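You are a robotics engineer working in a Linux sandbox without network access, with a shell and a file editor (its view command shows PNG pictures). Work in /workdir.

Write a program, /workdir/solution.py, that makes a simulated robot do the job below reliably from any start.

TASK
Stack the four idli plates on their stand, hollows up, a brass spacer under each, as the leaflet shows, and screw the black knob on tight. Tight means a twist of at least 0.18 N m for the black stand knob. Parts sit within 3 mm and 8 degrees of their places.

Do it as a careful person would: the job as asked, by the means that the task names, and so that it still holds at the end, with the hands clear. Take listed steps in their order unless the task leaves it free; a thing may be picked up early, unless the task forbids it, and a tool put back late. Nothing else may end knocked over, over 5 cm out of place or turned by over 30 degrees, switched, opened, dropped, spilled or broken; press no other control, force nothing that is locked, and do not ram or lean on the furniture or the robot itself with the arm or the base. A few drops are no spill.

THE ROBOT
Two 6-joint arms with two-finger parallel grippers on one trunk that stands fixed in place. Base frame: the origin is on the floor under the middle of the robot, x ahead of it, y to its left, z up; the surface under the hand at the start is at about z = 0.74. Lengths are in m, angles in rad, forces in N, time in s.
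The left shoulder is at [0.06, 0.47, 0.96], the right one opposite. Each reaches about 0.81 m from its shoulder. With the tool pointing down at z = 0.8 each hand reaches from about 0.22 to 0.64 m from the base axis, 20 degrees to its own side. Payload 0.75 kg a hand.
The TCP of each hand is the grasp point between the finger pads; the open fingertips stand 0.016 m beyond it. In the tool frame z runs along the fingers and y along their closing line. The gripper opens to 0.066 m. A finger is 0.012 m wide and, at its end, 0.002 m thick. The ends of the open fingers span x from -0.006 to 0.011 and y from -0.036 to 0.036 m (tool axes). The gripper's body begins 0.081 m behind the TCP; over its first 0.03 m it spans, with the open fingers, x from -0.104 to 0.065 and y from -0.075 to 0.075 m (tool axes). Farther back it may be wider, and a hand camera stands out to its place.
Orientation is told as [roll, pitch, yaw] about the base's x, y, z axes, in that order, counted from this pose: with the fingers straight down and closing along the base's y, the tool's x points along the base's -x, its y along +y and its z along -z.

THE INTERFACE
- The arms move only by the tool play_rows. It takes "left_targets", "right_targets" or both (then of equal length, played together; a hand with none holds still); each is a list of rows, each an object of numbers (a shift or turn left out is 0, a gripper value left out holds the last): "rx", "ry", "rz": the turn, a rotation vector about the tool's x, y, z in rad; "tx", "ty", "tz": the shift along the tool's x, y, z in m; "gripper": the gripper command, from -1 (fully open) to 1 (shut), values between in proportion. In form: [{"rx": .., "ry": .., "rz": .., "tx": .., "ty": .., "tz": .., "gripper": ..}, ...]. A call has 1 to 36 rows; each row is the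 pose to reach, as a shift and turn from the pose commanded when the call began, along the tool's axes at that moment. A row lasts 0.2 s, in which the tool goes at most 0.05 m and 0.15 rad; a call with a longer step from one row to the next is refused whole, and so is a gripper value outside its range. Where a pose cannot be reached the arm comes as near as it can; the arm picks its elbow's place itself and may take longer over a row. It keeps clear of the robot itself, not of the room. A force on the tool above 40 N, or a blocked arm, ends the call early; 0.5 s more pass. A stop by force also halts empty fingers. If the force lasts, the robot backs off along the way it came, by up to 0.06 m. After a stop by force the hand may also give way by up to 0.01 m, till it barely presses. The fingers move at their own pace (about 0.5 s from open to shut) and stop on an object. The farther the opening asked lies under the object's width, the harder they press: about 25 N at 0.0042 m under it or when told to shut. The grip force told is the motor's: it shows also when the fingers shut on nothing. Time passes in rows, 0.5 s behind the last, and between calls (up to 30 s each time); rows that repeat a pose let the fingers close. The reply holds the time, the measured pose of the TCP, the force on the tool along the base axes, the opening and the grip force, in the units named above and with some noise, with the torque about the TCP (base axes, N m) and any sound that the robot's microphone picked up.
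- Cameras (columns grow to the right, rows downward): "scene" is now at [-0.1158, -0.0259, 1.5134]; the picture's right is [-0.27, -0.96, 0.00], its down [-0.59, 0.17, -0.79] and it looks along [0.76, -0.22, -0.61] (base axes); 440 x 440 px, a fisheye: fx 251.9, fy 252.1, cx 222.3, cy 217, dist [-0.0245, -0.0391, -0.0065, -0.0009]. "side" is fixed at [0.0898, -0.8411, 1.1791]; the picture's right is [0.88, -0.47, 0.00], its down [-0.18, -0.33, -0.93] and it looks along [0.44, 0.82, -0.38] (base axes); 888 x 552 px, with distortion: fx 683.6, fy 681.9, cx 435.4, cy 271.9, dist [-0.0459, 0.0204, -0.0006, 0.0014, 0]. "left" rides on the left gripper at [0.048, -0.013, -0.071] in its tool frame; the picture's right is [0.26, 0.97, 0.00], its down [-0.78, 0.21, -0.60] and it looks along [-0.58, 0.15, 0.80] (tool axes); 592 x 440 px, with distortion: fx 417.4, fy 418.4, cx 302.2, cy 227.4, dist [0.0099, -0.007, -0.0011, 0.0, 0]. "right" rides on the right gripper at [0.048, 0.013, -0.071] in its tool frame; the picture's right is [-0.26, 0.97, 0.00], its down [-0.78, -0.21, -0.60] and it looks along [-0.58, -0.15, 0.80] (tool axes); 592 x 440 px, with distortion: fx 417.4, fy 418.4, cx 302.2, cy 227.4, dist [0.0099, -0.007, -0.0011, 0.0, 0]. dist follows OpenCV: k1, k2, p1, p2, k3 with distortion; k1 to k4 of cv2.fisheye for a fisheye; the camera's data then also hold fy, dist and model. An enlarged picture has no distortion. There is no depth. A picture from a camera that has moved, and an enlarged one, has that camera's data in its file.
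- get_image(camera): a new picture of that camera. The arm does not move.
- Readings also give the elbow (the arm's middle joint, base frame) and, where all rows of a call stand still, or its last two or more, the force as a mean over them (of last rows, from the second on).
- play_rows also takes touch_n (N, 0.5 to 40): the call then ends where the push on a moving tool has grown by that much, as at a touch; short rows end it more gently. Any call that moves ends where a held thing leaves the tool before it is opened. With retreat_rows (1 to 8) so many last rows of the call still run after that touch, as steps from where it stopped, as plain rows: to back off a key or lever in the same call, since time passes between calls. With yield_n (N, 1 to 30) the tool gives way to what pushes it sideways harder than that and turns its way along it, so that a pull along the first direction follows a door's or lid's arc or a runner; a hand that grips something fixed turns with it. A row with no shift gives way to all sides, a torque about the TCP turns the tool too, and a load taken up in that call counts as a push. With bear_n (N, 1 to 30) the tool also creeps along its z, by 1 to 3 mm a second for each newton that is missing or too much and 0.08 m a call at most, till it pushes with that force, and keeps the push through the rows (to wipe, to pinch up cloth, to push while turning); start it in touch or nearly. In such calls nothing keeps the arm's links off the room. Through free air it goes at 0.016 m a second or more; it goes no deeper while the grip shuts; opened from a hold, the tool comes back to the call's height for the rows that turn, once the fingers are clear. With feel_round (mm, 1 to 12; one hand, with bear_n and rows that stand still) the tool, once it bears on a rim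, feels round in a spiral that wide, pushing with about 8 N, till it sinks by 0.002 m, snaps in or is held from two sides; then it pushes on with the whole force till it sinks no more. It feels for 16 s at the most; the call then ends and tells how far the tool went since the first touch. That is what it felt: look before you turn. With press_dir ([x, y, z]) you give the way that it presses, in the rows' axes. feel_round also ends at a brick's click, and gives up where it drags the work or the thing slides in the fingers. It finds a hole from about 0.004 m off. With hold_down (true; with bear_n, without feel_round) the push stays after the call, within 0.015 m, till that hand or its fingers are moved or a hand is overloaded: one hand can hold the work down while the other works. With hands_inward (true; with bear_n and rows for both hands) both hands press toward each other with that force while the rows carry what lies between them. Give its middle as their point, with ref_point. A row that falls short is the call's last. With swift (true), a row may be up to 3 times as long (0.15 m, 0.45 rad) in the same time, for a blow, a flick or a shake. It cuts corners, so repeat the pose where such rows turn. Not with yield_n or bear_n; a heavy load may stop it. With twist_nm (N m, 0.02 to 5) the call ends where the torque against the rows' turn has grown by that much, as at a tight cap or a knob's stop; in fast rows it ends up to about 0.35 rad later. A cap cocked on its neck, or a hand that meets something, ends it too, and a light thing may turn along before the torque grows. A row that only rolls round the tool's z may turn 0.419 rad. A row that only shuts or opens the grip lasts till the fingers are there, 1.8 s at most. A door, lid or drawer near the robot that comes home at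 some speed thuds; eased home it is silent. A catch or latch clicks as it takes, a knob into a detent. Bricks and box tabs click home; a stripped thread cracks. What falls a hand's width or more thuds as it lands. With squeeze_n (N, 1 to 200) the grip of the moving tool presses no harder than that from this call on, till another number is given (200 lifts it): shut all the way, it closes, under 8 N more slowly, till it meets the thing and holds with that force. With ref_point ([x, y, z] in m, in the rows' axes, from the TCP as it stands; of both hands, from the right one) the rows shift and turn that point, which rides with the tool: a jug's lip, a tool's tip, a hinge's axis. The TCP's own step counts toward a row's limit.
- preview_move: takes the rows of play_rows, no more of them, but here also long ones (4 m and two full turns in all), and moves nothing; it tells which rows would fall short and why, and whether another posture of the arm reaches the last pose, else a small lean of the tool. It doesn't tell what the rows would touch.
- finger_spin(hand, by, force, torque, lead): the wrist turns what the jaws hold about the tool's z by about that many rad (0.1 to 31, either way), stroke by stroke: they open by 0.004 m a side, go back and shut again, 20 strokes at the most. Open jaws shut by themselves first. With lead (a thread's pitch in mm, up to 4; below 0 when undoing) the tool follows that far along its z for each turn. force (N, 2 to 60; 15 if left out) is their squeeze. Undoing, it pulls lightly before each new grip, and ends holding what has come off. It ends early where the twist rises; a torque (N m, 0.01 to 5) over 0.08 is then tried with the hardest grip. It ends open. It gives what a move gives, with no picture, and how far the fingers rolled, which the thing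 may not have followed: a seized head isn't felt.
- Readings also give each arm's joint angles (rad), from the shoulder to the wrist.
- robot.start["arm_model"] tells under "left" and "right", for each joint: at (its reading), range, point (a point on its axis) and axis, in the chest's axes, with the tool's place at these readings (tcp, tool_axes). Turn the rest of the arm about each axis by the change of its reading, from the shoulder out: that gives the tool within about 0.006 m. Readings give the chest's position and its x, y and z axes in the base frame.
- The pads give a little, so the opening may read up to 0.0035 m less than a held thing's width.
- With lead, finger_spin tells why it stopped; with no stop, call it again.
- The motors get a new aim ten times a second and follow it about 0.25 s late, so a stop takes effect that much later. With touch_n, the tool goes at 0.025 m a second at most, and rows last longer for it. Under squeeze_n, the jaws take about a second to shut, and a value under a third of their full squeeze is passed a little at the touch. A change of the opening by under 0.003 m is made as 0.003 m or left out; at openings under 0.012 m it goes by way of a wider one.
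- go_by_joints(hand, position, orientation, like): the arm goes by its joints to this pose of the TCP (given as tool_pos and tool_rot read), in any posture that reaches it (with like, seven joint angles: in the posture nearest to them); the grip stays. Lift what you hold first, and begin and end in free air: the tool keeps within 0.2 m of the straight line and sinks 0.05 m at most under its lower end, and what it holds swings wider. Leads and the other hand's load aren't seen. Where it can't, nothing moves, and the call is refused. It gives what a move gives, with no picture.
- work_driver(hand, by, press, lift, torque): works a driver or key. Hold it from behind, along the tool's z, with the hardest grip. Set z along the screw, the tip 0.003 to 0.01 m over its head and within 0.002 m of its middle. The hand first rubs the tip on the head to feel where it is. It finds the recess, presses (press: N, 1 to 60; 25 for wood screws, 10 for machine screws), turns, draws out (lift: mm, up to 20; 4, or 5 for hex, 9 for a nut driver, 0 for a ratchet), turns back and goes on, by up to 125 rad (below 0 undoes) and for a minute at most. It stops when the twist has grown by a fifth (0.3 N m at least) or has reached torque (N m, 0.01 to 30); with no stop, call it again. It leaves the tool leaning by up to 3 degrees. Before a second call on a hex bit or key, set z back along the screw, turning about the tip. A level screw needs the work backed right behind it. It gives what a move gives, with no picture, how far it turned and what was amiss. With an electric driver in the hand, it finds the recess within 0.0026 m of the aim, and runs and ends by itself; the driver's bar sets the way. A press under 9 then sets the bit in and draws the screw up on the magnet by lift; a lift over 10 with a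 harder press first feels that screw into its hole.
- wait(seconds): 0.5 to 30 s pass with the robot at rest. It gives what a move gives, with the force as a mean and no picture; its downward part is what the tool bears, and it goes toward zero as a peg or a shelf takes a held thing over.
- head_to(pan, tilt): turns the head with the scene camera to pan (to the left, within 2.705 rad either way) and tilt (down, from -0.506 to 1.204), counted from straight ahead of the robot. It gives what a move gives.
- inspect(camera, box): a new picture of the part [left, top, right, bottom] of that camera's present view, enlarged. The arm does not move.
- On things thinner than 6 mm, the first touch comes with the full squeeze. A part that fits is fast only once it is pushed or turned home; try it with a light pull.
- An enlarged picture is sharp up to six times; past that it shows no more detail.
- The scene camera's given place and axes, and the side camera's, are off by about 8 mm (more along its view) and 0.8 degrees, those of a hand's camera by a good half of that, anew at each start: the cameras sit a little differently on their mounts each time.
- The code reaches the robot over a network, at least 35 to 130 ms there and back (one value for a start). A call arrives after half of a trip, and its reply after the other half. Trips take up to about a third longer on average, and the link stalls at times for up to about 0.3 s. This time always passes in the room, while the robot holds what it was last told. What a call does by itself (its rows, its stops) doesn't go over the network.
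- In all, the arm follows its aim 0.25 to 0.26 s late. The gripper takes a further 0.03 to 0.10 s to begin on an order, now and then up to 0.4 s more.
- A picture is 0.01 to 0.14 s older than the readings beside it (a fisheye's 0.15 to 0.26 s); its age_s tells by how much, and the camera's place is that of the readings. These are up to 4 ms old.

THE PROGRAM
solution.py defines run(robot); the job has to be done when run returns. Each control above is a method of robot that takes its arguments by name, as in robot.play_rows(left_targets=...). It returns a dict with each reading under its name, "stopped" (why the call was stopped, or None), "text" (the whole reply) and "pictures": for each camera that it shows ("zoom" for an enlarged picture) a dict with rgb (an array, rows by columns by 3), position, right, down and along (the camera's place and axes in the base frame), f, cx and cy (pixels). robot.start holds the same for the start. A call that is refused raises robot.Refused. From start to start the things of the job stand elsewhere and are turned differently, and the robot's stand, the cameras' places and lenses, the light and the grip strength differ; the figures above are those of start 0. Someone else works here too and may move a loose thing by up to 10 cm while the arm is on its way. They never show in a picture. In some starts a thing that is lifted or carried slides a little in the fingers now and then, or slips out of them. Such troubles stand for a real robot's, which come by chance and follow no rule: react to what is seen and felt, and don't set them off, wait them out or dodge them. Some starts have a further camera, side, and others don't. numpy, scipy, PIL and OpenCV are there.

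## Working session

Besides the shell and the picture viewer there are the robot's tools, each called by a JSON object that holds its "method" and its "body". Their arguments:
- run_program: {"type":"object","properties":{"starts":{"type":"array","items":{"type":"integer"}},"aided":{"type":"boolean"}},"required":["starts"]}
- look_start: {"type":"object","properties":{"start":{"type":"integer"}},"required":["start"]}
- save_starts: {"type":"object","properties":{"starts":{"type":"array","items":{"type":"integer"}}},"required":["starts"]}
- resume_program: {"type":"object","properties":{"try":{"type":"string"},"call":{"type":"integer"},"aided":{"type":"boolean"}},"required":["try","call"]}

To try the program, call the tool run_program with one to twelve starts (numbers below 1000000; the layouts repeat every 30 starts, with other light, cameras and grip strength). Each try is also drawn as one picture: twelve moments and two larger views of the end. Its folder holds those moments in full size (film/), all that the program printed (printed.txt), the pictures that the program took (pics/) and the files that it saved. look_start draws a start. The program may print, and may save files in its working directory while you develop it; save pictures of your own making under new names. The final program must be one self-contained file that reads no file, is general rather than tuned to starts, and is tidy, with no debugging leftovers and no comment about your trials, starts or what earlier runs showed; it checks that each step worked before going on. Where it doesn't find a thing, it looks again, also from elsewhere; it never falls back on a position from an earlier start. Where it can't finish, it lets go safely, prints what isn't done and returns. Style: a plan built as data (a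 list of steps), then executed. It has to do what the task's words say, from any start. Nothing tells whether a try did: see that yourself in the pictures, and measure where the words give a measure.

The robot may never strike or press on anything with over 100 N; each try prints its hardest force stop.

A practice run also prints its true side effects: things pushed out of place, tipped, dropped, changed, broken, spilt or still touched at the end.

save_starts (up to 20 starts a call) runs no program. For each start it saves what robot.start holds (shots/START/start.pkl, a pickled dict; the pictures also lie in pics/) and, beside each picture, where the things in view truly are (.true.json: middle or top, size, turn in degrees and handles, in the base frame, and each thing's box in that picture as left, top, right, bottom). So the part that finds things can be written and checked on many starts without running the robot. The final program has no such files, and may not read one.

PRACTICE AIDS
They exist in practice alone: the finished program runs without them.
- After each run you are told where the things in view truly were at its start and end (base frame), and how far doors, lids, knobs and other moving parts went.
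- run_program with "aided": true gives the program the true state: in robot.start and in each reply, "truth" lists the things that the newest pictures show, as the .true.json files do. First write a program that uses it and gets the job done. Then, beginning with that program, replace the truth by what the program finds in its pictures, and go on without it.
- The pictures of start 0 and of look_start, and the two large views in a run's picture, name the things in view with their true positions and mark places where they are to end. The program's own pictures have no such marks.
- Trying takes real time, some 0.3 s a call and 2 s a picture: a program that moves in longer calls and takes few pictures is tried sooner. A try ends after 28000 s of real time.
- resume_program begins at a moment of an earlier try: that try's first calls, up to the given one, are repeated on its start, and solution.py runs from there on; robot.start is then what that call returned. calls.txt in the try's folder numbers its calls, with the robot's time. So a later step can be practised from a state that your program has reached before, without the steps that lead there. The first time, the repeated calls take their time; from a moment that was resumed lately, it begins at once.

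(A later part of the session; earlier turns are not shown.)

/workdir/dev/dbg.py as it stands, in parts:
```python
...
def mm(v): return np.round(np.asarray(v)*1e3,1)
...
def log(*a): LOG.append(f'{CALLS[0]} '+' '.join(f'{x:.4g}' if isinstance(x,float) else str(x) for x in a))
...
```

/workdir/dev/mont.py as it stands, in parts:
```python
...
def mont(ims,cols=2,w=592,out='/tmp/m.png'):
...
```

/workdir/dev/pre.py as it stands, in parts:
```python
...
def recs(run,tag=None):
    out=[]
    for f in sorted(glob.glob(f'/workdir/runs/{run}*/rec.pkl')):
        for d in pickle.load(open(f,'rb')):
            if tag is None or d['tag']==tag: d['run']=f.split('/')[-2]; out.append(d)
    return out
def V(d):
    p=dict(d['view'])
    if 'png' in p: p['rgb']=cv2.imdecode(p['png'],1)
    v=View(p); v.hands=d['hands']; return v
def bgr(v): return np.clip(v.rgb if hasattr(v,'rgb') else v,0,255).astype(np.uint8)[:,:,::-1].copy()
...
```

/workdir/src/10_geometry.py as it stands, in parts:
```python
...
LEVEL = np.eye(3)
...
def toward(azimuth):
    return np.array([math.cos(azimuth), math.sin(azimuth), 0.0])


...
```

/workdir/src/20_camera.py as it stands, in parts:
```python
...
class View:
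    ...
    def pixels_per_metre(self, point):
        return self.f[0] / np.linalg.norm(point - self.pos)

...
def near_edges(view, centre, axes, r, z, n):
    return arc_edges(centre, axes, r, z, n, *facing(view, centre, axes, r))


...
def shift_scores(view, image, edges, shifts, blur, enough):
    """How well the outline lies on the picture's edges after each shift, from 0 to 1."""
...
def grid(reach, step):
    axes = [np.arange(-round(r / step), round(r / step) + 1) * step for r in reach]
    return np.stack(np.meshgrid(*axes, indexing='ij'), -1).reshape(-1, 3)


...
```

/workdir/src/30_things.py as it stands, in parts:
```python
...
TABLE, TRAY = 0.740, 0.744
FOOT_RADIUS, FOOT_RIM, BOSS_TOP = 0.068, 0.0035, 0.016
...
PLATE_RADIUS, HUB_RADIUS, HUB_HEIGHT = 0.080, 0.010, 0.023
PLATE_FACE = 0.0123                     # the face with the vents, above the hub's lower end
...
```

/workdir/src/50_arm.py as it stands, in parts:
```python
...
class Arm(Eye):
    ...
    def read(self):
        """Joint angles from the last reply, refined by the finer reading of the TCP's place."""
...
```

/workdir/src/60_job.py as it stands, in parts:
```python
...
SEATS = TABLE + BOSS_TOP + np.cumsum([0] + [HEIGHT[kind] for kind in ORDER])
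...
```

```bash
cd /workdir && sed -n 331,601p src/60_job.py; cat dev/dbg.py dev/full.py dev/pre.py dev/build.sh; ls runs
```

```text
            if seen is not None and seen.quality > 0.6:
                return seen
        raise Trouble(f'the {thing.kind} is not where it was')

    def look_closely(self, arm, thing):
        """A thing just ahead of the fingers, or between them."""
        view = arm.look(ball(thing.at(GRIP_HEIGHT[thing.kind]), 0.025))
        seen = find_outline(view, thing.kind, thing.base, [0.005, 0.005, 0.002], thing.axes)
        log('close', mm(seen.base - thing.base), seen.quality)
        need(seen.quality > 0.45, f'the {thing.kind} is not before the fingers')
        return seen

    def shut_on(self, arm, thing):
        arm.stay(3, 0)
        log('width', arm.opening)
        need(-0.005 < arm.opening - WIDTH[thing.kind] < 0.002, f'the fingers did not close on the {thing.kind}')

    def grasp(self, arm, thing, R, height):
        """Comes down on a thing from a height and grips it. Returns the thing as last seen."""
        point = GRIP_POINT[thing.kind]
        arm.go(*arm.over(thing.at(GRIP_HEIGHT[thing.kind] + 0.03) - R @ point, R, height), opening=WIDTH[thing.kind] + 0.014)
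        thing = self.look_closely(arm, thing)
        grip = thing.at(GRIP_HEIGHT[thing.kind])
        arm.go((grip + 0.012 * UP - R @ point, R), step=0.01)
        arm.settle(point, grip + 0.012 * UP, R, 0.002, 0.004)
        arm.go((grip - R @ point, R), step=0.004)
        miss = arm.settle(point, grip, R, 0.0009, 0.0009)
        log('settle', mm(miss))
        need(np.linalg.norm(miss) < 0.003, f'the fingers do not get to the {thing.kind}')
        self.shut_on(arm, thing)
        return thing

    def pick(self, arm, thing):
        seen = self.look_at(arm, thing)
        seen = self.grasp(arm, seen, self.choose_grip(arm, seen), TRAY + 0.07)
        p, R = arm.pose()
        arm.held, arm.origin = Thing(seen.kind, R.T @ (seen.base - p) * [1, 0, 1], R.T @ seen.axes), seen
        self.loose.remove(thing)
        arm.go((p + 0.04 * UP, R), step=0.012)
        self.see_held(arm)

    def see_held(self, arm):
        """Looks how the held thing sits in the fingers now."""
        kind, (p, R) = arm.held.kind, arm.pose()
        base, axes = p + R @ arm.held.base, R @ arm.held.axes
        view = arm.look(ball(base + GRIP_HEIGHT[kind] * axes[:, 2], 0.025))
        seen = find_outline(view, kind, base, [0.005] * 3, axes, 0.03 if kind == 'knob' else 0.1)
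        log('held', mm(R.T @ (seen.base - base)), dg(turn_of(seen.axes @ axes.T)), seen.quality, arm.opening)
        need(seen.quality > 0.5, f'the {kind} has slid in the fingers')
        if kind == 'plate':
            seen = find_held_plate(arm.look(), seen) or seen
            log('  vents', mm(R.T @ (seen.base - base)), dg(turn_of(seen.axes @ axes.T)), seen.quality)
        arm.held = Thing(kind, R.T @ (seen.base - p), R.T @ seen.axes)

    def put_back(self, arm):
        """Sets the held thing down where it came from."""
        R = arm.origin.axes @ arm.held.axes.T
        p = arm.origin.base - R @ arm.held.base
        self.travel(arm, p + 0.03 * UP, R, step=0.025)
        arm.go((p + 0.01 * UP, R), step=0.008)
        arm.settle(arm.held.base, arm.origin.at(0.006), R, 0.002, 0.002)
        arm.go((p, R), step=0.003, hold=1)

    def let_go(self, arm, height):
        """Opens the fingers and takes them straight up to a height."""
        arm.stay(2, min(arm.opening + 0.016, OPEN))
        arm.held = None
        p, R = arm.pose()
        if p[2] < height:
            arm.go((arm.within_reach(p + 0.03 * UP, R), R), (arm.within_reach(np.r_[p[:2], max(height, p[2] + 0.03)], R), R), step=0.02)

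    # Putting a thing on the rod

    def find_bore(self, arm, aim, R):
        """Brings the held thing's bore down over the rod's tip. Returns whether it went on."""
        mouth = arm.held.base
        arm.go((aim + 0.006 * UP - R @ mouth, R), step=0.005)
        log('hover', mm(arm.settle(mouth, aim + 0.004 * UP, R, 0.0005, 0.0015)))
        depths = []
        while len(depths) < 6 or depths[-1] > depths[-5] + 0.001:
            miss = aim - arm.point(mouth)
            log('  press', mm(miss), self.body.now[arm.side + '_force'])
            if miss[2] > 0.0045:
                return True
            depths.append(miss[2])
            arm.nudge(mouth, np.r_[0.8 * miss[:2], -0.002], R)
        return False

    def lower(self, arm, height, R):
        """Slides the held thing down the rod until its underside is at a height."""
        mouth = arm.held.base
        start = arm.point(mouth)[2]
        for z in np.linspace(start, height, 2 + int((start - height) / 0.03))[1:]:
            arm.go((np.r_[self.stand[:2], z] - R @ mouth, R), step=0.008)
            log('  lower', mm(np.r_[self.stand[:2], z] - arm.point(mouth)), self.body.now[arm.side + '_force'])

    def put_on(self, arm):
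        kind, R = arm.held.kind, self.placing_axes(arm, arm.held)
        self.travel(arm, self.tip + 0.02 * UP - R @ arm.held.base, R, step=0.025)
        self.viewer, self.unsure = None, True
        for offset in FEEL:
            need(self.stand_is_still_there(), 'the stand has been moved')
            self.see_held(arm)
            R = self.placing_axes(arm, arm.held)
            if self.find_bore(arm, self.tip + offset, R):
                break
            arm.go((self.tip + 0.025 * UP - R @ arm.held.base, R), step=0.008)
        else:
            raise Trouble(f'the {kind} does not go on the rod')
        if kind == 'knob':
            arm.held = None
            arm.swing(self.tip, -math.pi, **arm.pressing(6))
            arm.stay(4, **arm.pressing(1))
        else:
            self.lower(arm, TIP - HEIGHT[kind] - 0.012, R)
            rod = find_rod(arm.look(ball(self.tip - 0.01 * UP, 0.02)), self.tip, 0.008, 0.002)
            log('through', rod.quality)
            need(rod.quality > 0.4, f'the rod does not come through the {kind}')
            self.lower(arm, max(SEATS[self.count], TIP - ROD_ROOM - GRIP_HEIGHT[kind]), R)
        self.let_go(arm, TIP + 0.04)

    def note_stacked(self, arm):
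        """Looks whether the next thing sits on the rod, and counts it if so."""
        new_plate = ORDER[self.count] == 'plate'
        if not self.see_stack(arm, self.count + 1, new_plate):
            return False
        if new_plate:
            self.due_yaw = self.due_yaw + THIRD / 2 if self.count > 1 else self.yaw
        self.count, self.unsure = self.count + 1, False
        return True

    def stack(self, kind):
        """Puts the next thing on the rod."""
        if self.unsure and self.note_stacked(self.nearest_arm(self.stand)):
            return
        self.unsure = False
        thing = self.choose(kind)
        arm = self.nearest_arm(thing.base)
        self.find_tip(arm)
        self.pick(arm, thing)
        self.put_on(arm)
        need(self.note_stacked(arm), f'the {kind} is not in its seat')

    def stagger(self):
        """Turns the top plate on the rod, if need be, so that its hollows lie between those below."""
        for _ in range(3):
            error = wrap(self.yaw - self.due_yaw, THIRD)
            log('stagger', dg(error))
            if abs(error) < 3 * DEG:
                return
            arm = self.nearest_arm(self.stand)
            plate = self.see_stack(arm, self.count)
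            need(plate, 'the stand is not as it was')
            plate.axes = turn(UP * plate.yaw)
            R = self.least_tilt(arm, self.tip + 0.02 * UP, error / 2, GRIP_POINT['plate'], (25, 33, 41))
            plate = self.grasp(arm, plate, R, TIP + 0.04)
            arm.swing(plate.base, -error)
            self.let_go(arm, TIP + 0.04)
            need(self.see_stack(arm, self.count, True), 'the plate is not in its seat')
        need(abs(wrap(self.yaw - self.due_yaw, THIRD)) < 5 * DEG, 'the plate is not turned as the leaflet shows')

    # The knob

    def press_home(self, arm, knob):
        """Turns the knob on in small steps, pressing the stand onto the table so that it does not turn along.
        Returns the twist that was reached."""
        arm.stay(6, **arm.pressing(12))
        twists = [0.0]
        for _ in range(20):
            arm.swing(knob.base, -0.08, **arm.pressing(12))
            twists.append(arm.twist())
            if np.mean(twists[-2:]) > AIM_TWIST:
                break
        arm.stay(5, **arm.pressing(1))
        log('twists', np.round(twists, 2))
        return np.median(twists[-3:])

    def tighten(self):
        """Runs the knob down stroke by stroke, and then turns it tight."""
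        if self.count < len(ORDER):
            self.stack('knob')
        arm = self.nearest_arm(self.stand)
        knob = self.see_stack(arm, self.count)
        if knob is None:
            self.count, self.unsure = self.count - 1, True
            raise Trouble('the knob is not on the rod')
        grip = knob.at(GRIP_HEIGHT['knob'])
        R = self.least_tilt(arm, grip + 0.01 * UP, 0, SCREW_POINT, (0, 15, 25, 35), 0.3)
        tilt = math.acos(-R[2, 2])
        self.travel(arm, arm.within_reach(grip + 0.03 * UP - R @ SCREW_POINT, R), R, opening=WIDTH['knob'] + 0.016)
        knob = self.look_closely(arm, knob)
        arm.go((knob.at(GRIP_HEIGHT['knob']) - R @ SCREW_POINT, R), step=0.008)
        seated, turned = False, 0.0
        while turned < 70:
            arm.swing(knob.base, 2 * math.pi)
            knob = self.look_closely(arm, Thing('knob', knob.base))
            miss = arm.settle(SCREW_POINT, knob.at(GRIP_HEIGHT['knob']), hand_frame(heading_of(arm.pose()[1]), tilt), 0.0007, 0.002, 6)
            log('stroke', turned, mm(knob.base - self.tip), mm(miss))
            self.shut_on(arm, knob)
            if seated:
                twist = self.press_home(arm, knob)
                seated, turned = twist > 0.15, turned + 5
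            else:
                angle, stopped = arm.swing(arm.point(SCREW_POINT), -2 * math.pi, twist_nm=0.12)
                twist, turned = 0.0, turned + max(-angle, 1.0)
                seated = stopped is not None or turned > 45
            arm.stay(2, WIDTH['knob'] + 0.016)
            if twist > ENOUGH_TWIST:
                break
        self.let_go(arm, TIP + 0.06)
        need(twist > ENOUGH_TWIST, 'the knob does not get tight')
        knob = self.see_stack(arm, self.count)
        need(knob and knob.base[2] < SEATS[-2] + 0.003, 'the knob is not down on the top plate')
        print(f'The knob is tight: the wrist read {twist:.2f} N m.')

    # After trouble

    def withdraw(self):
        """Sets down what the hands hold, and takes them away."""
        for arm in self.arms:
            if arm.held is not None and arm.opening > WIDTH[arm.held.kind] - 0.006:
                self.put_back(arm)
            if arm.opening < OPEN - 0.005:
                self.let_go(arm, TRAY + 0.09)
            arm.held = None
        self.park()

    def recover(self):
        self.withdraw()
        self.survey()
        if self.calibrated:
            self.bring_stand()


PLAN = ([('find the parts', Job.survey),
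         ('calibrate the arms and cameras', Job.calibrate),
         ('find the parts exactly', Job.survey),
         ('bring the stand within reach', Job.bring_stand)]
        + [step for n in (1, 2, 3, 4) for step in ((f'put spacer {n} on the rod', Job.stack, 'spacer'),
                                                   (f'put plate {n} on the rod', Job.stack, 'plate'),
                                                   (f'stagger plate {n}', Job.stagger))]
        + [('set the knob on the rod', Job.stack, 'knob'),
           ('screw the knob tight', Job.tighten),
           ('take the hands clear', Job.park)])
ATTEMPTS = 5


def carry_out(job, text, action, *arguments):
    """Does one step of the plan, starting it afresh after trouble. Returns whether it worked."""
    for attempt in range(ATTEMPTS):
        try:
            if attempt:
                job.recover()
            action(job, *arguments)
            return True
        except (Trouble, np.linalg.LinAlgError) as trouble:
            print(f'Trouble in the step "{text}": {trouble}')
            log('TROUBLE', text, trouble, traceback.format_exc().count('\n'))
    return False


def run(robot):
    job = Job(robot)
    for number, step in enumerate(PLAN):
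        if not carry_out(job, *step):
            carry_out(job, 'let go', Job.withdraw)
            print('Not done: ' + '; '.join(text for text, *_ in PLAN[number:]))
            return
    print('Done.')


import pickle, time, sys, traceback
np.set_printoptions(precision=4, suppress=True, linewidth=200, legacy='1.25')
def truth(d,name): return [t for t in d['truth'] if name in t['name']]
REC=[]; LOG=[]; CALLS=[0]
def rec(tag,view=None,**k):
    d=dict(tag=tag,call=CALLS[0],**k)
    if view is not None:
        d['view']=dict(png=cv2.imencode('.png',view.rgb.astype(np.uint8))[1],position=view.pos,right=view.R[:,0],down=view.R[:,1],along=view.R[:,2],f=view.f[0],fy=view.f[1],cx=view.c[0],cy=view.c[1],dist=view.dist,model='fisheye' if view.fisheye else 'radial'); d['hands']=view.hands
    REC.append(d)
def dump():
    pickle.dump(REC,open('rec.pkl','wb')); open('log.txt','w').write('\n'.join(LOG)+'\n')
def mm(v): return np.round(np.asarray(v)*1e3,1)
def dg(v): return np.round(np.degrees(v),2)
def log(*a): LOG.append(f'{CALLS[0]} '+' '.join(f'{x:.4g}' if isinstance(x,float) else str(x) for x in a))
def _wrap_look(cls):
    old=cls.look
    def look(self,points=None):
        v=old(self,points); f=sys._getframe(1)
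        loc={k:(dict(kind=x.kind,base=x.base.copy(),axes=x.axes.copy()) if isinstance(x,Thing) else x) for k,x in f.f_locals.items() if isinstance(x,(Thing,float,str)) or (isinstance(x,np.ndarray) and x.size<10)}
        rec(f.f_code.co_name,v,side=getattr(self,'side','head'),loc=loc,zoom=points is not None); return v
    cls.look=look
_wrap_look(Arm); _wrap_look(Head)
def _wrap_count(name):
    old=getattr(Body,name)
    def f(self,*a,**k):
        CALLS[0]+=1; r=old(self,*a,**k)
        if name=='call' and r['stopped']: log('STOPPED',r['stopped'])
        return r
    setattr(Body,name,f)
_wrap_count('call'); _wrap_count('picture')
def guarded(f):
    def run(robot):
        try: f(robot)
        except Exception: log(traceback.format_exc()); print(traceback.format_exc()[-300:])
        finally: dump()
    return run
def save(j,name):
    r=j.body.robot; j.body.robot=None; top=getattr(j,'top',None); now=j.body.now; j.body.now={k:v for k,v in now.items() if k!='pictures'}
    def plain(o,seen):
        if id(o) in seen: return ('ref',id(o))
        if type(o).__name__ in ('Job','Body','Arm','Head','Chain','View','Thing'):
            seen.add(id(o)); return ('obj',id(o),type(o).__name__,{k:plain(v.astype(np.uint8) if k=='rgb' else v,seen) for k,v in o.__dict__.items() if k not in ('tones','grey') and not (k=='points' and type(o).__name__=='View')})
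        if isinstance(o,list): return ('list',[plain(v,seen) for v in o])
        if isinstance(o,tuple): return ('tuple',[plain(v,seen) for v in o])
        if isinstance(o,dict): return ('dict',[(plain(k,seen),plain(v,seen)) for k,v in o.items()])
        return ('val',o)
    pickle.dump(plain(j,set()),open(f'state_{CALLS[0]:04d}_{name}.pkl','wb')); j.body.robot=r; j.body.now=now; open('log.txt','w').write('\n'.join(LOG)+'\n')
def restore(path,robot):
    objs={}
    def back(t):
        if t[0]=='ref': return objs[t[1]]
        if t[0]=='obj':
            o=objs[t[1]]=object.__new__(globals()[t[2]]); o.__dict__.update({k:back(v) for k,v in t[3].items()})
            if t[2]=='View':
                o.rgb=o.rgb.astype(np.float32); o.tones=np.log(o.rgb+40); o.grey=np.log(o.rgb.mean(2)+40)
                if hasattr(o,'seen'): o.points=mosaic([o]).points
            return o
        if t[0]=='list': return [back(v) for v in t[1]]
        if t[0]=='tuple': return tuple(back(v) for v in t[1])
        if t[0]=='dict': return {back(k):back(v) for k,v in t[1]}
        return t[1]
    j=back(pickle.load(open(path,'rb'))); j.body.robot=robot; j.body.now=robot.start; [a.read() for a in j.arms]; CALLS[0]=int(path.split('state_')[1][:4]); return j
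_carry=carry_out
def carry_out(job,text,*a):
    log('=====',text,job.body.now['time']); ok=_carry(job,text,*a)
    if ok and not text.startswith('stagger'): save(job,str([s[0] for s in PLAN].index(text)+1) if text!='let go' else 'x')
    return ok
run=guarded(run)
import sys,json,glob,os
for f in sorted(glob.glob('/workdir/src/*.py')): exec(open(f).read())
exec(open('/workdir/dev/dbg.py').read())
sys.path.insert(0,'/workdir/dev')
from mont import mont
def load(path):
    d=json.load(open(path+'.json')); d['rgb']=cv2.imread(path+'.png')[:,:,::-1].copy(); return d
def recs(run,tag=None):
    out=[]
    for f in sorted(glob.glob(f'/workdir/runs/{run}*/rec.pkl')):
        for d in pickle.load(open(f,'rb')):
            if tag is None or d['tag']==tag: d['run']=f.split('/')[-2]; out.append(d)
    return out
def V(d):
    p=dict(d['view'])
    if 'png' in p: p['rgb']=cv2.imdecode(p['png'],1)
    v=View(p); v.hands=d['hands']; return v
def bgr(v): return np.clip(v.rgb if hasattr(v,'rgb') else v,0,255).astype(np.uint8)[:,:,::-1].copy()
def draw(im,uv,col=(0,255,0),r=1,k=1):
    for u in np.reshape(uv,(-1,2)):
        if np.all(np.abs(u)<5000): cv2.circle(im,(int(round(((u[0]+0.5)*k-0.5)*16)),int(round(((u[1]+0.5)*k-0.5)*16))),int(r*16),col,-1,cv2.LINE_AA,4)
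#!/bin/bash
cd /workdir; cat src/*.py dev/dbg.py "$@" > solution.py; python3 -c "import ast;ast.parse(open('solution.py').read())"
002_start0
003_start0
004_start0
005_start0
006_start0
006_start2
006_start4
007_start0
008_start1
008_start3
008_start5
008_start6
008_start7
008_start8
009_start0
010_start0
011_start0
012_start0
013_start0
014_start0
015_start0
016_start1
016_start2
016_start6
```

```bash
cd /workdir && cat runs/016_start6/printed.txt | head -40; grep -v "press\|lower" runs/016_start6/log.txt | cut -c1-170 | sed -n 1,200p; cat dev/mont.py
```

```text
Trouble in the step "put plate 1 on the rod": the stand has been moved
Trouble in the step "put plate 1 on the rod": the stand has been moved
Trouble in the step "put plate 1 on the rod": the rod does not come through the plate
Trouble in the step "put plate 1 on the rod": the stand has been moved
Trouble in the step "put plate 1 on the rod": the stand has been moved
Not done: put plate 1 on the rod; stagger plate 1; put spacer 2 on the rod; put plate 2 on the rod; stagger plate 2; put spacer 3 on the rod; put plate 3 on the rod; stagger plate 3; put spacer 4 on the rod; put plate 4 on the rod; stagger plate 4; set the knob on the rod; screw the knob tight; take the hands clear
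0 ===== find the parts 0
17 survey [518.6  26.1 740. ] [('spacer', array([427.3, 237.6]), 0.92), ('spacer', array([ 496.4, -164.5]), 0.97), ('spacer', array([485.7, 239.2]), 0.97), ('spacer', arr
17 ===== calibrate the arms and cameras 4.2
32 learn left 0.1318 [ 0.   -0.01 -0.01 -0.59 -1.66 -3.73] 5 5
32 learn right 0.413 [ 0.   -0.25  0.35  2.44 -0.73  4.18] 5 5
35 feet [0.9716981132075472, 0.9528301886792453]
35 agree 2.14 [ -6.3   1.5 -13.3] [0.21 0.29 1.03] [0.41, -1.01]
35 ===== find the parts exactly 24.2
52 survey [522.6  26.8 740. ] [('spacer', array([434.9, 243.8]), 0.91), ('spacer', array([494.5, 244.4]), 0.96), ('spacer', array([ 447.6, -174.6]), 0.97), ('spacer', arr
52 ===== bring the stand within reach 28.7
52 place [522.6  26.8 740. ] [428.8 -57.5 740. ] 1.692 0.5597 0.6437 0.5532
54 foot [1.8 0.  0.3] 0.7453
56   rod 0.9022
58   rod 0.9457
59 rim [-1.7  0.9  0. ] 0.8875
59 rod [524.   25.9] [-0.5 -1.   0. ]
67 rod width 0.0058 30
68 lifted [-3.4  2.  10.5]
74 foot [ 2.3 -1.5 -0.1] 0.6604
74 set down [ 7.1 -3.6  0. ]
74 ===== put spacer 1 on the rod 61.2
77 foot [-0.1  4.1  0.1] 0.6698
79   rod 0.9348
81   rod 0.9457
82 rim [ 0.2 -0.4  0. ] 0.9125
82 rod [433.3 -60.5] [-2.5 -3.5  0. ]
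84 look spacer [-0.   0.7  0.7] [-0.02 -0.03] 0.9783
84 grip 3.262 25 30 [ 0.57  0.61  1.82  0.6   0.44 -1.25] [ 0.85  0.42  1.38 -0.04  0.92 -0.07]
86 close [-0.4  0.3 -0.1] 0.9891
92 settle [-0.4  0.3  0.3]
93 width 0.0166
95 held [-0.3 -0.2 -0.1] [-0.22 -0.47  0.  ] 0.9853 0.0166
97 rim [-0.1 -0.1  0. ] 0.9
98 held [ 0. -0.  0.] [-0.01 -0.04  0.  ] 0.9706 0.0166
108 hover [-0.4 -0.   0.5]
114 through 0.8676
122 foot [2.2 2.7 0.1] 0.6698
123 top spacer [-1.3 -2.   0.6] 0.8261
123 ===== put plate 1 on the rod 114.8
125   rod 0.9239
127   rod 0.9457
128 rim [ 0.3 -0.4  0. ] 0.95
128 rod [433.1 -60.9] [-2.3 -3.1  0. ]
130 look plate [ 0.5 -0.5  0.6] [0.   0.07] 12
130 grip 3.262 25 -30 [ 0.49  0.49  2.   -0.77  0.4   1.21] [ 0.85  0.41  1.35 -0.04  0.95 -0.07]
132 close [ 0.1 -0.5 -0.3] 0.8194
137 settle [ 0.1 -0.   0.4]
138 width 0.0192
140 held [ 0.1 -0.2  0.3] [-0.22 -0.36  0.  ] 0.9355 0.0192
141   vents [ 0.2 -0.3  0.3] [-0.29 -0.2  -0.2 ] 6
143 rim [3.1 0.2 0. ] 0.525
143 TROUBLE put plate 1 on the rod the stand has been moved 13
166 survey [434.2 -60.7 740. ] [('spacer', array([434.9, 243.8]), 0.92), ('spacer', array([494.5, 244.4]), 0.96), ('spacer', array([ 495.9, -166. ]), 0.98), ('plate', arr
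166 place [434.2 -60.7 740. ] [434.2 -60.7 740. ] 0.4923 0.4923 0.6495 0.5545
174 foot [1.9 3.3 0.1] 0.6321
175 top spacer [-1.7 -2.4  1.1] 0.837
177   rod 0.9348
179   rod 0.9022
180 rim [0.2 0.1 0. ] 0.925
180 rod [433.3 -61.3] [-2.9 -3.9  0. ]
182 look plate [ 0.5 -0.5  0.7] [-0.07 -0.01] 12
182 grip 3.288 25 -30 [ 0.49  0.49  2.   -0.78  0.4   1.21] [ 0.85  0.41  1.35 -0.04  0.95 -0.07]
184 close [-0.3 -0.5 -0.7] 0.8611
186 settle [-0.6 -0.4 -0.1]
187 width 0.0192
189 held [-0.7 -0.3  0.2] [-0.29 -0.58  0.  ] 0.9194 0.0192
190   vents [-0.7 -0.3  0.2] [-0.29 -0.58  0.  ] 0.9194
192 rim [3.1 0.1 0. ] 0.5375
192 TROUBLE put plate 1 on the rod the stand has been moved 13
215 survey [434.2 -60.8 740. ] [('spacer', array([434.8, 243.8]), 0.91), ('spacer', array([494.5, 244.5]), 0.96), ('spacer', array([ 495.9, -166. ]), 0.96), ('plate', arr
215 place [434.2 -60.8 740. ] [434.2 -60.8 740. ] 0.4923 0.4923 0.6495 0.5545
223 foot [1.6 3.3 0.1] 0.6038
224 top spacer [-1.9 -2.4  1.5] 0.837
226   rod 0.9348
228   rod 0.9457
229 rim [ 0.3 -0.4  0. ] 0.925
229 rod [433.1 -61. ] [-2.8 -3.5  0. ]
231 look plate [ 0.6 -0.2  0.6] [0.01 0.09] 12
231 grip 3.269 25 -30 [ 0.49  0.49  2.   -0.78  0.4   1.22] [ 0.85  0.41  1.35 -0.04  0.95 -0.07]
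233 close [-0.1 -0.7 -0.6] 0.8472
238 settle [0.6 0.1 0.8]
239 width 0.0192
241 held [-1.2 -0.2  0.4] [-0.06 -0.61 -0.  ] 0.9355 0.0192
242   vents [-1.2 -0.2  0.4] [-0.15 -0.43 -0.46] 6
244 rim [-0.5  1.2  0. ] 0.725
245 held [ 0.   0.1 -0. ] [0.11 0.05 0.  ] 0.9677 0.0192
246   vents [ 0.  0. -0.] [-0.05 -0.02 -0.07] 6
259 hover [ 0.5 -0.2  0.8]
267 through 0.3913
267 TROUBLE put plate 1 on the rod the rod does not come through the plate 13
290 survey [432.8 -62.3 740. ] [('spacer', array([434.9, 243.8]), 0.91), ('spacer', array([494.5, 244.5]), 0.96), ('spacer', array([ 495.9, -166. ]), 0.97), ('plate', arr
290 place [432.8 -62.3 740. ] [432.8 -62.3 740. ] 0.4737 0.4737 0.6499 0.5524
298 foot [2.1 3.  0.1] 0.6415
299 top spacer [-1.5 -2.5  1.2] 0.8478
301   rod 0.9348
303   rod 0.9457
304 rim [-0.3 -0.6  0. ] 0.825
304 rod [432.3 -62.2] [-2.6 -2.9  0. ]
306 look plate [ 0.5 -0.5  0.4] [0.01 0.06] 12
306 grip 3.305 25 -30 [ 0.49  0.49  2.   -0.78  0.4   1.22] [ 0.85  0.41  1.36 -0.04  0.95 -0.07]
308 close [ 0.4 -0.1 -0.2] 0.8056
312 settle [-0.5  0.4  0.6]
313 width 0.0192
315 held [-0.2 -0.2  0.1] [-0.18 -0.27 -0.  ] 0.9355 0.0192
316   vents [-0.2 -0.2  0.1] [-0.18 -0.27 -0.  ] 0.9355
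318 rim [3.2 0.2 0. ] 0.5875
318 TROUBLE put plate 1 on the rod the stand has been moved 13
341 survey [432.8 -62.2 740. ] [('spacer', array([434.9, 243.8]), 0.91), ('spacer', array([494.5, 244.5]), 0.97), ('spacer', array([ 495.9, -166. ]), 0.96), ('plate', arr
341 place [432.8 -62.2 740. ] [432.8 -62.2 740. ] 0.4739 0.4739 0.6499 0.5524
349 foot [1.5 3.7 0.1] 0.6226
350 top spacer [-1.7 -2.4  1.4] 0.8478
352   rod 0.9348
354   rod 0.9457
355 rim [ 0.3 -0.2  0. ] 0.85
355 rod [431.9 -62.4] [-2.5 -3.8  0. ]
357 look plate [ 0.6 -0.2  0.7] [0.02 0.02] 12
357 grip 3.318 25 -30 [ 0.48  0.49  2.01 -0.78  0.4   1.22] [ 0.85  0.4   1.36 -0.04  0.95 -0.07]
359 close [ 0.3 -0.6 -0.3] 0.8056
362 settle [-0.2  0.1  0.6]
363 width 0.0192
365 held [-0.2 -0.2  0.4] [-0.21 -0.52 -0.  ] 0.9355 0.0192
366   vents [-0.2 -0.2  0.4] [-0.35 -0.38 -0.4 ] 6
368 rim [ 3.1 -0.   0. ] 0.6
368 TROUBLE put plate 1 on the rod the stand has been moved 13
368 ===== let go 364.6
import sys,cv2,numpy as np
def mont(ims,cols=2,w=592,out='/tmp/m.png'):
    h=int(w*440/592); L=[]
    for im in ims:
        name=''
        if isinstance(im,str): name=im.split('/')[-1][:-4]; im=cv2.imread(im)
        s=min(w/im.shape[1],h/im.shape[0]); a=cv2.resize(im,None,fx=s,fy=s,interpolation=cv2.INTER_AREA if s<1 else cv2.INTER_CUBIC)
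        c=np.zeros((h,w,3),np.uint8); c[:min(h,a.shape[0]),:min(w,a.shape[1])]=a[:h,:w]
        cv2.putText(c,name,(4,14),0,0.45,(255,255,0),1); L.append(c)
    while len(L)%cols: L.append(np.zeros((h,w,3),np.uint8))
    cv2.imwrite(out,np.vstack([np.hstack(L[i:i+cols]) for i in range(0,len(L),cols)]))
if __name__=='__main__': mont(sys.argv[3:],int(sys.argv[1]),int(sys.argv[2]))
```

```bash
cd /workdir && cat > /tmp/a.py <<'E'
exec(open('/workdir/dev/pre.py').read())
R=recs('016','see_rim')
print(len(R),[ (d['run'][-1],d['call']) for d in R])
sel=[d for d in R if d['run'].endswith('6')][3:5]+[d for d in R if d['run'].endswith('2')][2::2]
mont([bgr(V(d)) for d in sel[:12]],4,400)
E
python3 /tmp/a.py
```

```text
57 [('1', 59), ('1', 78), ('1', 91), ('1', 114), ('1', 130), ('1', 166), ('1', 196), ('1', 239), ('1', 256), ('1', 279), ('1', 298), ('1', 328), ('1', 341), ('1', 370), ('1', 404), ('1', 419), ('1', 457), ('1', 469), ('1', 493), ('1', 515), ('1', 553), ('1', 571), ('1', 590), ('2', 59), ('2', 79), ('2', 101), ('2', 131), ('2', 144), ('2', 181), ('2', 198), ('2', 234), ('2', 247), ('2', 270), ('2', 286), ('2', 320), ('2', 333), ('2', 366), ('2', 380), ('2', 406), ('2', 431), ('2', 452), ('2', 465), ('2', 494), ('2', 507), ('6', 59), ('6', 82), ('6', 97), ('6', 128), ('6', 143), ('6', 180), ('6', 192), ('6', 229), ('6', 244), ('6', 304), ('6', 318), ('6', 355), ('6', 368)]
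```

View /tmp/m.png

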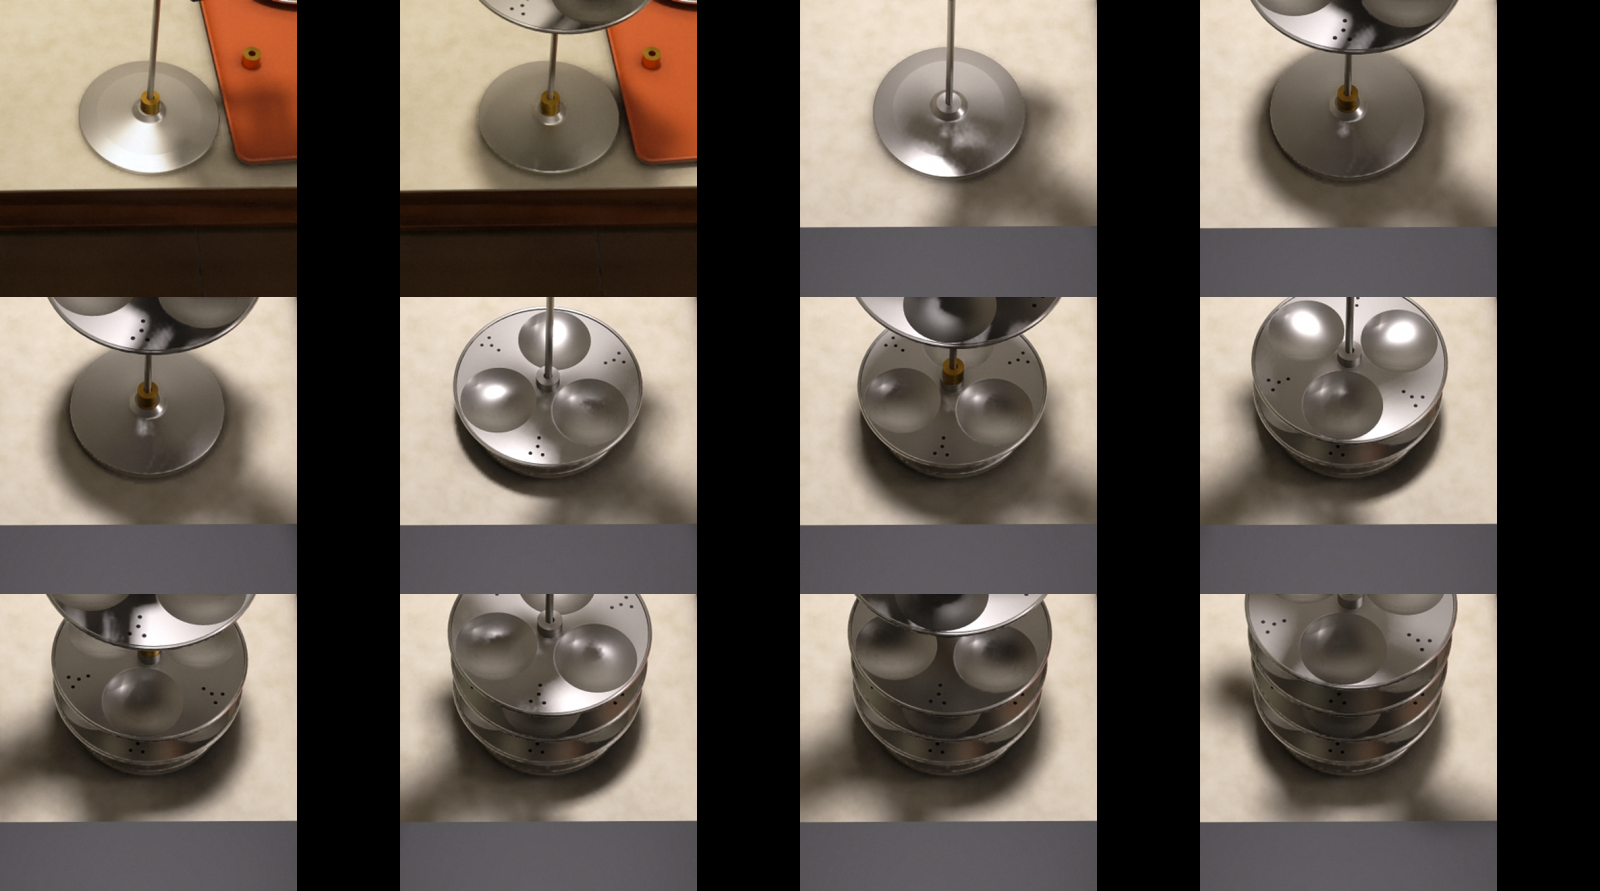

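```bash
cd /workdir && cat > /tmp/a.py <<'E'
exec(open('/workdir/dev/pre.py').read())
R=recs('016','see_rim')
def counts(run):
    out=[]
    for l in open(f'/workdir/runs/{run}/log.txt'):
        if '=====' in l:
            w=l.split(); c=None
            if w[2]=='put': c=2*(int(w[4])-1)+(w[3]=='plate')
            if w[2]=='set': c=8
            if w[2]=='bring': c=0
            if c is not None: out.append((int(w[0]),c))
    return out
def front_edges(view, base, count):
    rims = [(FOOT_RADIUS - 0.001, FOOT_RIM)] + [(PLATE_RADIUS, z - TABLE + PLATE_FACE+0.001) for z in SEATS[1:count:2]]
    return np.vstack([near_edges(view, base, LEVEL, r, z, 30) for r, z in rims])
rng=np.random.default_rng(0)
for d in R:
    c=[c for k,c in counts(d['run']) if k<d['call']][-1]
    v=V(d); near=d['loc']['near']; out=[]
    for off in [np.zeros(3)]+[r*toward(rng.uniform(0,6.3)) for r in (0.012,0.02,0.04,0.07,0.1)]:
        shifts=grid([0.11,0.11,0],0.002); t=time.time()
        s=shift_scores(v,v.tones,front_edges(v,near+off,c),shifts,0.0014*v.pixels_per_metre(near),0.12)
        close=np.linalg.norm(shifts,axis=1)<0.007
        out.append(f'{s[close].max():.2f}/{s.max():.2f}'+(' '+str(mm(shifts[s.argmax()][:2])) if not off.any() else ''))
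    print(d['run'][-1],d['call'],c,*out,round(time.time()-t,2))
E
python3 /tmp/a.py
```

```text
1 59 0 0.61/0.61 [ 2. -2.] 0.42/0.61 0.17/0.59 0.11/0.57 0.09/0.59 0.03/0.63 0.05
1 78 0 0.64/0.64 [0. 0.] 0.23/0.65 0.23/0.67 0.10/0.65 0.07/0.67 0.06/0.65 0.05
1 91 0 0.65/0.65 [0. 0.] 0.37/0.63 0.21/0.64 0.17/0.61 0.10/0.63 0.05/0.66 0.05
1 114 1 0.63/0.63 [ 0. -2.] 0.34/0.64 0.16/0.66 0.05/0.65 0.04/0.65 0.01/0.67 0.05
1 130 1 0.67/0.67 [0. 0.] 0.29/0.67 0.20/0.66 0.14/0.67 0.10/0.62 0.02/0.68 0.05
1 166 2 0.66/0.66 [-2. -2.] 0.48/0.67 0.25/0.66 0.21/0.65 0.14/0.70 0.15/0.70 0.1
1 196 2 0.67/0.67 [-2. -2.] 0.48/0.67 0.48/0.67 0.17/0.66 0.12/0.71 0.01/0.70 0.1
1 239 2 0.66/0.66 [0. 0.] 0.47/0.68 0.51/0.67 0.14/0.69 0.20/0.68 0.13/0.67 0.11
1 256 2 0.66/0.66 [-4.  0.] 0.55/0.66 0.40/0.64 0.25/0.65 0.06/0.63 0.07/0.66 0.11
1 279 3 0.66/0.66 [0. 0.] 0.50/0.69 0.36/0.68 0.21/0.68 0.12/0.67 0.20/0.70 0.1
1 298 3 0.63/0.63 [-4.  0.] 0.41/0.60 0.32/0.62 0.11/0.59 0.14/0.64 0.14/0.63 0.1
1 328 4 0.64/0.64 [ 0. -2.] 0.38/0.61 0.41/0.61 0.21/0.63 0.07/0.64 0.15/0.63 0.15
1 341 4 0.60/0.60 [-4.  0.] 0.45/0.59 0.30/0.59 0.22/0.61 0.12/0.59 0.05/0.60 0.14
1 370 5 0.63/0.63 [ 0. -2.] 0.40/0.62 0.30/0.61 0.32/0.61 0.16/0.61 0.14/0.62 0.13
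1 404 5 0.63/0.63 [ 0. -2.] 0.39/0.61 0.30/0.63 0.23/0.60 0.15/0.60 0.02/0.61 0.12
1 419 5 0.59/0.59 [-4.  0.] 0.42/0.58 0.30/0.59 0.17/0.59 0.13/0.60 0.05/0.58 0.13
1 457 6 0.59/0.59 [ 0. -2.] 0.50/0.61 0.43/0.60 0.35/0.60 0.11/0.62 0.11/0.60 0.18
1 469 6 0.59/0.59 [-4.  0.] 0.43/0.59 0.26/0.57 0.22/0.59 0.13/0.59 0.04/0.60 0.17
1 493 7 0.57/0.57 [0. 0.] 0.42/0.59 0.37/0.58 0.26/0.60 0.14/0.58 0.12/0.59 0.18
1 515 7 0.56/0.56 [ 2. -2.] 0.31/0.58 0.26/0.56 0.22/0.59 0.12/0.60 0.09/0.58 0.19
1 553 8 0.61/0.61 [ 0. -2.] 0.38/0.59 0.27/0.60 0.18/0.59 0.21/0.63 0.05/0.58 0.22
1 571 8 0.58/0.58 [-4.  0.] 0.44/0.58 0.44/0.59 0.23/0.59 0.18/0.58 0.04/0.58 0.21
1 590 8 0.59/0.59 [0. 0.] 0.38/0.58 0.40/0.57 0.17/0.59 0.20/0.57 0.05/0.58 0.21
2 59 0 0.55/0.55 [2. 2.] 0.43/0.57 0.13/0.54 0.08/0.57 0.20/0.58 0.03/0.58 0.05
2 79 0 0.64/0.64 [ 2. -2.] 0.43/0.67 0.14/0.68 0.10/0.67 0.06/0.70 0.04/0.65 0.05
2 101 0 0.67/0.67 [0. 0.] 0.45/0.68 0.28/0.67 0.12/0.68 0.07/0.67 0.03/0.68 0.05
2 131 1 0.66/0.66 [ 2. -2.] 0.46/0.66 0.19/0.70 0.16/0.70 0.05/0.70 0.02/0.69 0.05
2 144 1 0.71/0.71 [0. 0.] 0.59/0.70 0.21/0.69 0.11/0.68 0.11/0.68 0.02/0.68 0.04
2 181 1 0.66/0.66 [ 2. -2.] 0.45/0.67 0.22/0.70 0.16/0.67 0.16/0.65 0.01/0.68 0.04
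2 198 1 0.71/0.71 [0. 0.] 0.28/0.70 0.16/0.67 0.11/0.71 0.08/0.68 0.01/0.69 0.05
2 234 2 0.69/0.69 [0. 0.] 0.47/0.67 0.52/0.68 0.16/0.66 0.16/0.69 0.05/0.66 0.08
2 247 2 0.65/0.65 [-2.  2.] 0.45/0.65 0.25/0.65 0.21/0.64 0.18/0.65 0.21/0.62 0.08
2 270 3 0.68/0.68 [0. 0.] 0.51/0.68 0.53/0.67 0.12/0.66 0.18/0.67 0.09/0.70 0.09
2 286 3 0.59/0.59 [-2.  0.] 0.42/0.62 0.29/0.60 0.18/0.59 0.15/0.60 0.01/0.59 0.08
2 320 4 0.57/0.57 [0. 2.] 0.44/0.60 0.34/0.58 0.15/0.59 0.10/0.59 0.17/0.60 0.14
2 333 4 0.58/0.58 [-2.  0.] 0.38/0.59 0.32/0.60 0.26/0.59 0.16/0.55 0.06/0.59 0.14
2 366 5 0.57/0.57 [-2.  2.] 0.36/0.60 0.28/0.59 0.19/0.61 0.05/0.61 0.06/0.63 0.13
2 380 5 0.57/0.57 [-2.  0.] 0.38/0.59 0.34/0.58 0.23/0.58 0.10/0.54 0.02/0.56 0.12
2 406 6 0.56/0.56 [-2.  2.] 0.44/0.58 0.41/0.55 0.35/0.56 0.15/0.57 0.14/0.56 0.18
2 431 6 0.55/0.55 [-2.  0.] 0.34/0.55 0.36/0.57 0.14/0.58 0.12/0.55 0.07/0.57 0.18
2 452 7 0.56/0.56 [-2.  2.] 0.41/0.55 0.31/0.56 0.17/0.56 0.11/0.56 0.07/0.58 0.2
2 465 7 0.54/0.54 [-2.  0.] 0.35/0.56 0.35/0.53 0.20/0.54 0.18/0.52 0.03/0.54 0.21
2 494 8 0.57/0.57 [4. 0.] 0.36/0.55 0.33/0.54 0.22/0.57 0.06/0.56 0.10/0.56 0.2
2 507 8 0.54/0.54 [2. 0.] 0.37/0.55 0.27/0.55 0.39/0.55 0.19/0.55 0.05/0.53 0.21
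6 59 0 0.58/0.58 [-2.  0.] 0.27/0.59 0.15/0.59 0.09/0.57 0.06/0.59 0.08/0.59 0.05
6 82 0 0.61/0.61 [2. 0.] 0.44/0.62 0.35/0.61 0.08/0.64 0.21/0.62 0.09/0.62 0.05
6 97 0 0.64/0.64 [0. 0.] 0.39/0.65 0.33/0.65 0.17/0.64 0.14/0.64 0.14/0.63 0.05
6 128 1 0.63/0.63 [2. 0.] 0.45/0.64 0.19/0.63 0.09/0.63 0.16/0.62 0.09/0.62 0.05
6 143 1 0.60/0.60 [0. 0.] 0.37/0.58 0.11/0.59 0.08/0.57 0.18/0.58 0.01/0.59 0.05
6 180 1 0.61/0.61 [2. 0.] 0.44/0.63 0.33/0.63 0.06/0.61 0.14/0.61 0.03/0.61 0.05
6 192 1 0.61/0.61 [0. 0.] 0.56/0.59 0.30/0.56 0.07/0.60 0.10/0.57 0.03/0.61 0.05
6 229 1 0.63/0.63 [2. 0.] 0.49/0.62 0.13/0.62 0.06/0.62 0.37/0.64 0.04/0.64 0.04
6 244 1 0.62/0.62 [0. 0.] 0.29/0.63 0.28/0.59 0.08/0.59 0.09/0.62 0.18/0.61 0.05
6 304 1 0.62/0.62 [ 0. -2.] 0.48/0.62 0.39/0.63 0.05/0.64 0.18/0.63 0.08/0.63 0.05
6 318 1 0.61/0.61 [0. 0.] 0.28/0.60 0.19/0.61 0.05/0.62 0.29/0.58 0.01/0.59 0.04
6 355 1 0.63/0.63 [2. 0.] 0.27/0.61 0.16/0.63 0.18/0.61 0.15/0.63 0.05/0.61 0.05
6 368 1 0.61/0.61 [0. 0.] 0.50/0.60 0.23/0.58 0.05/0.58 0.19/0.59 0.11/0.55 0.05
```

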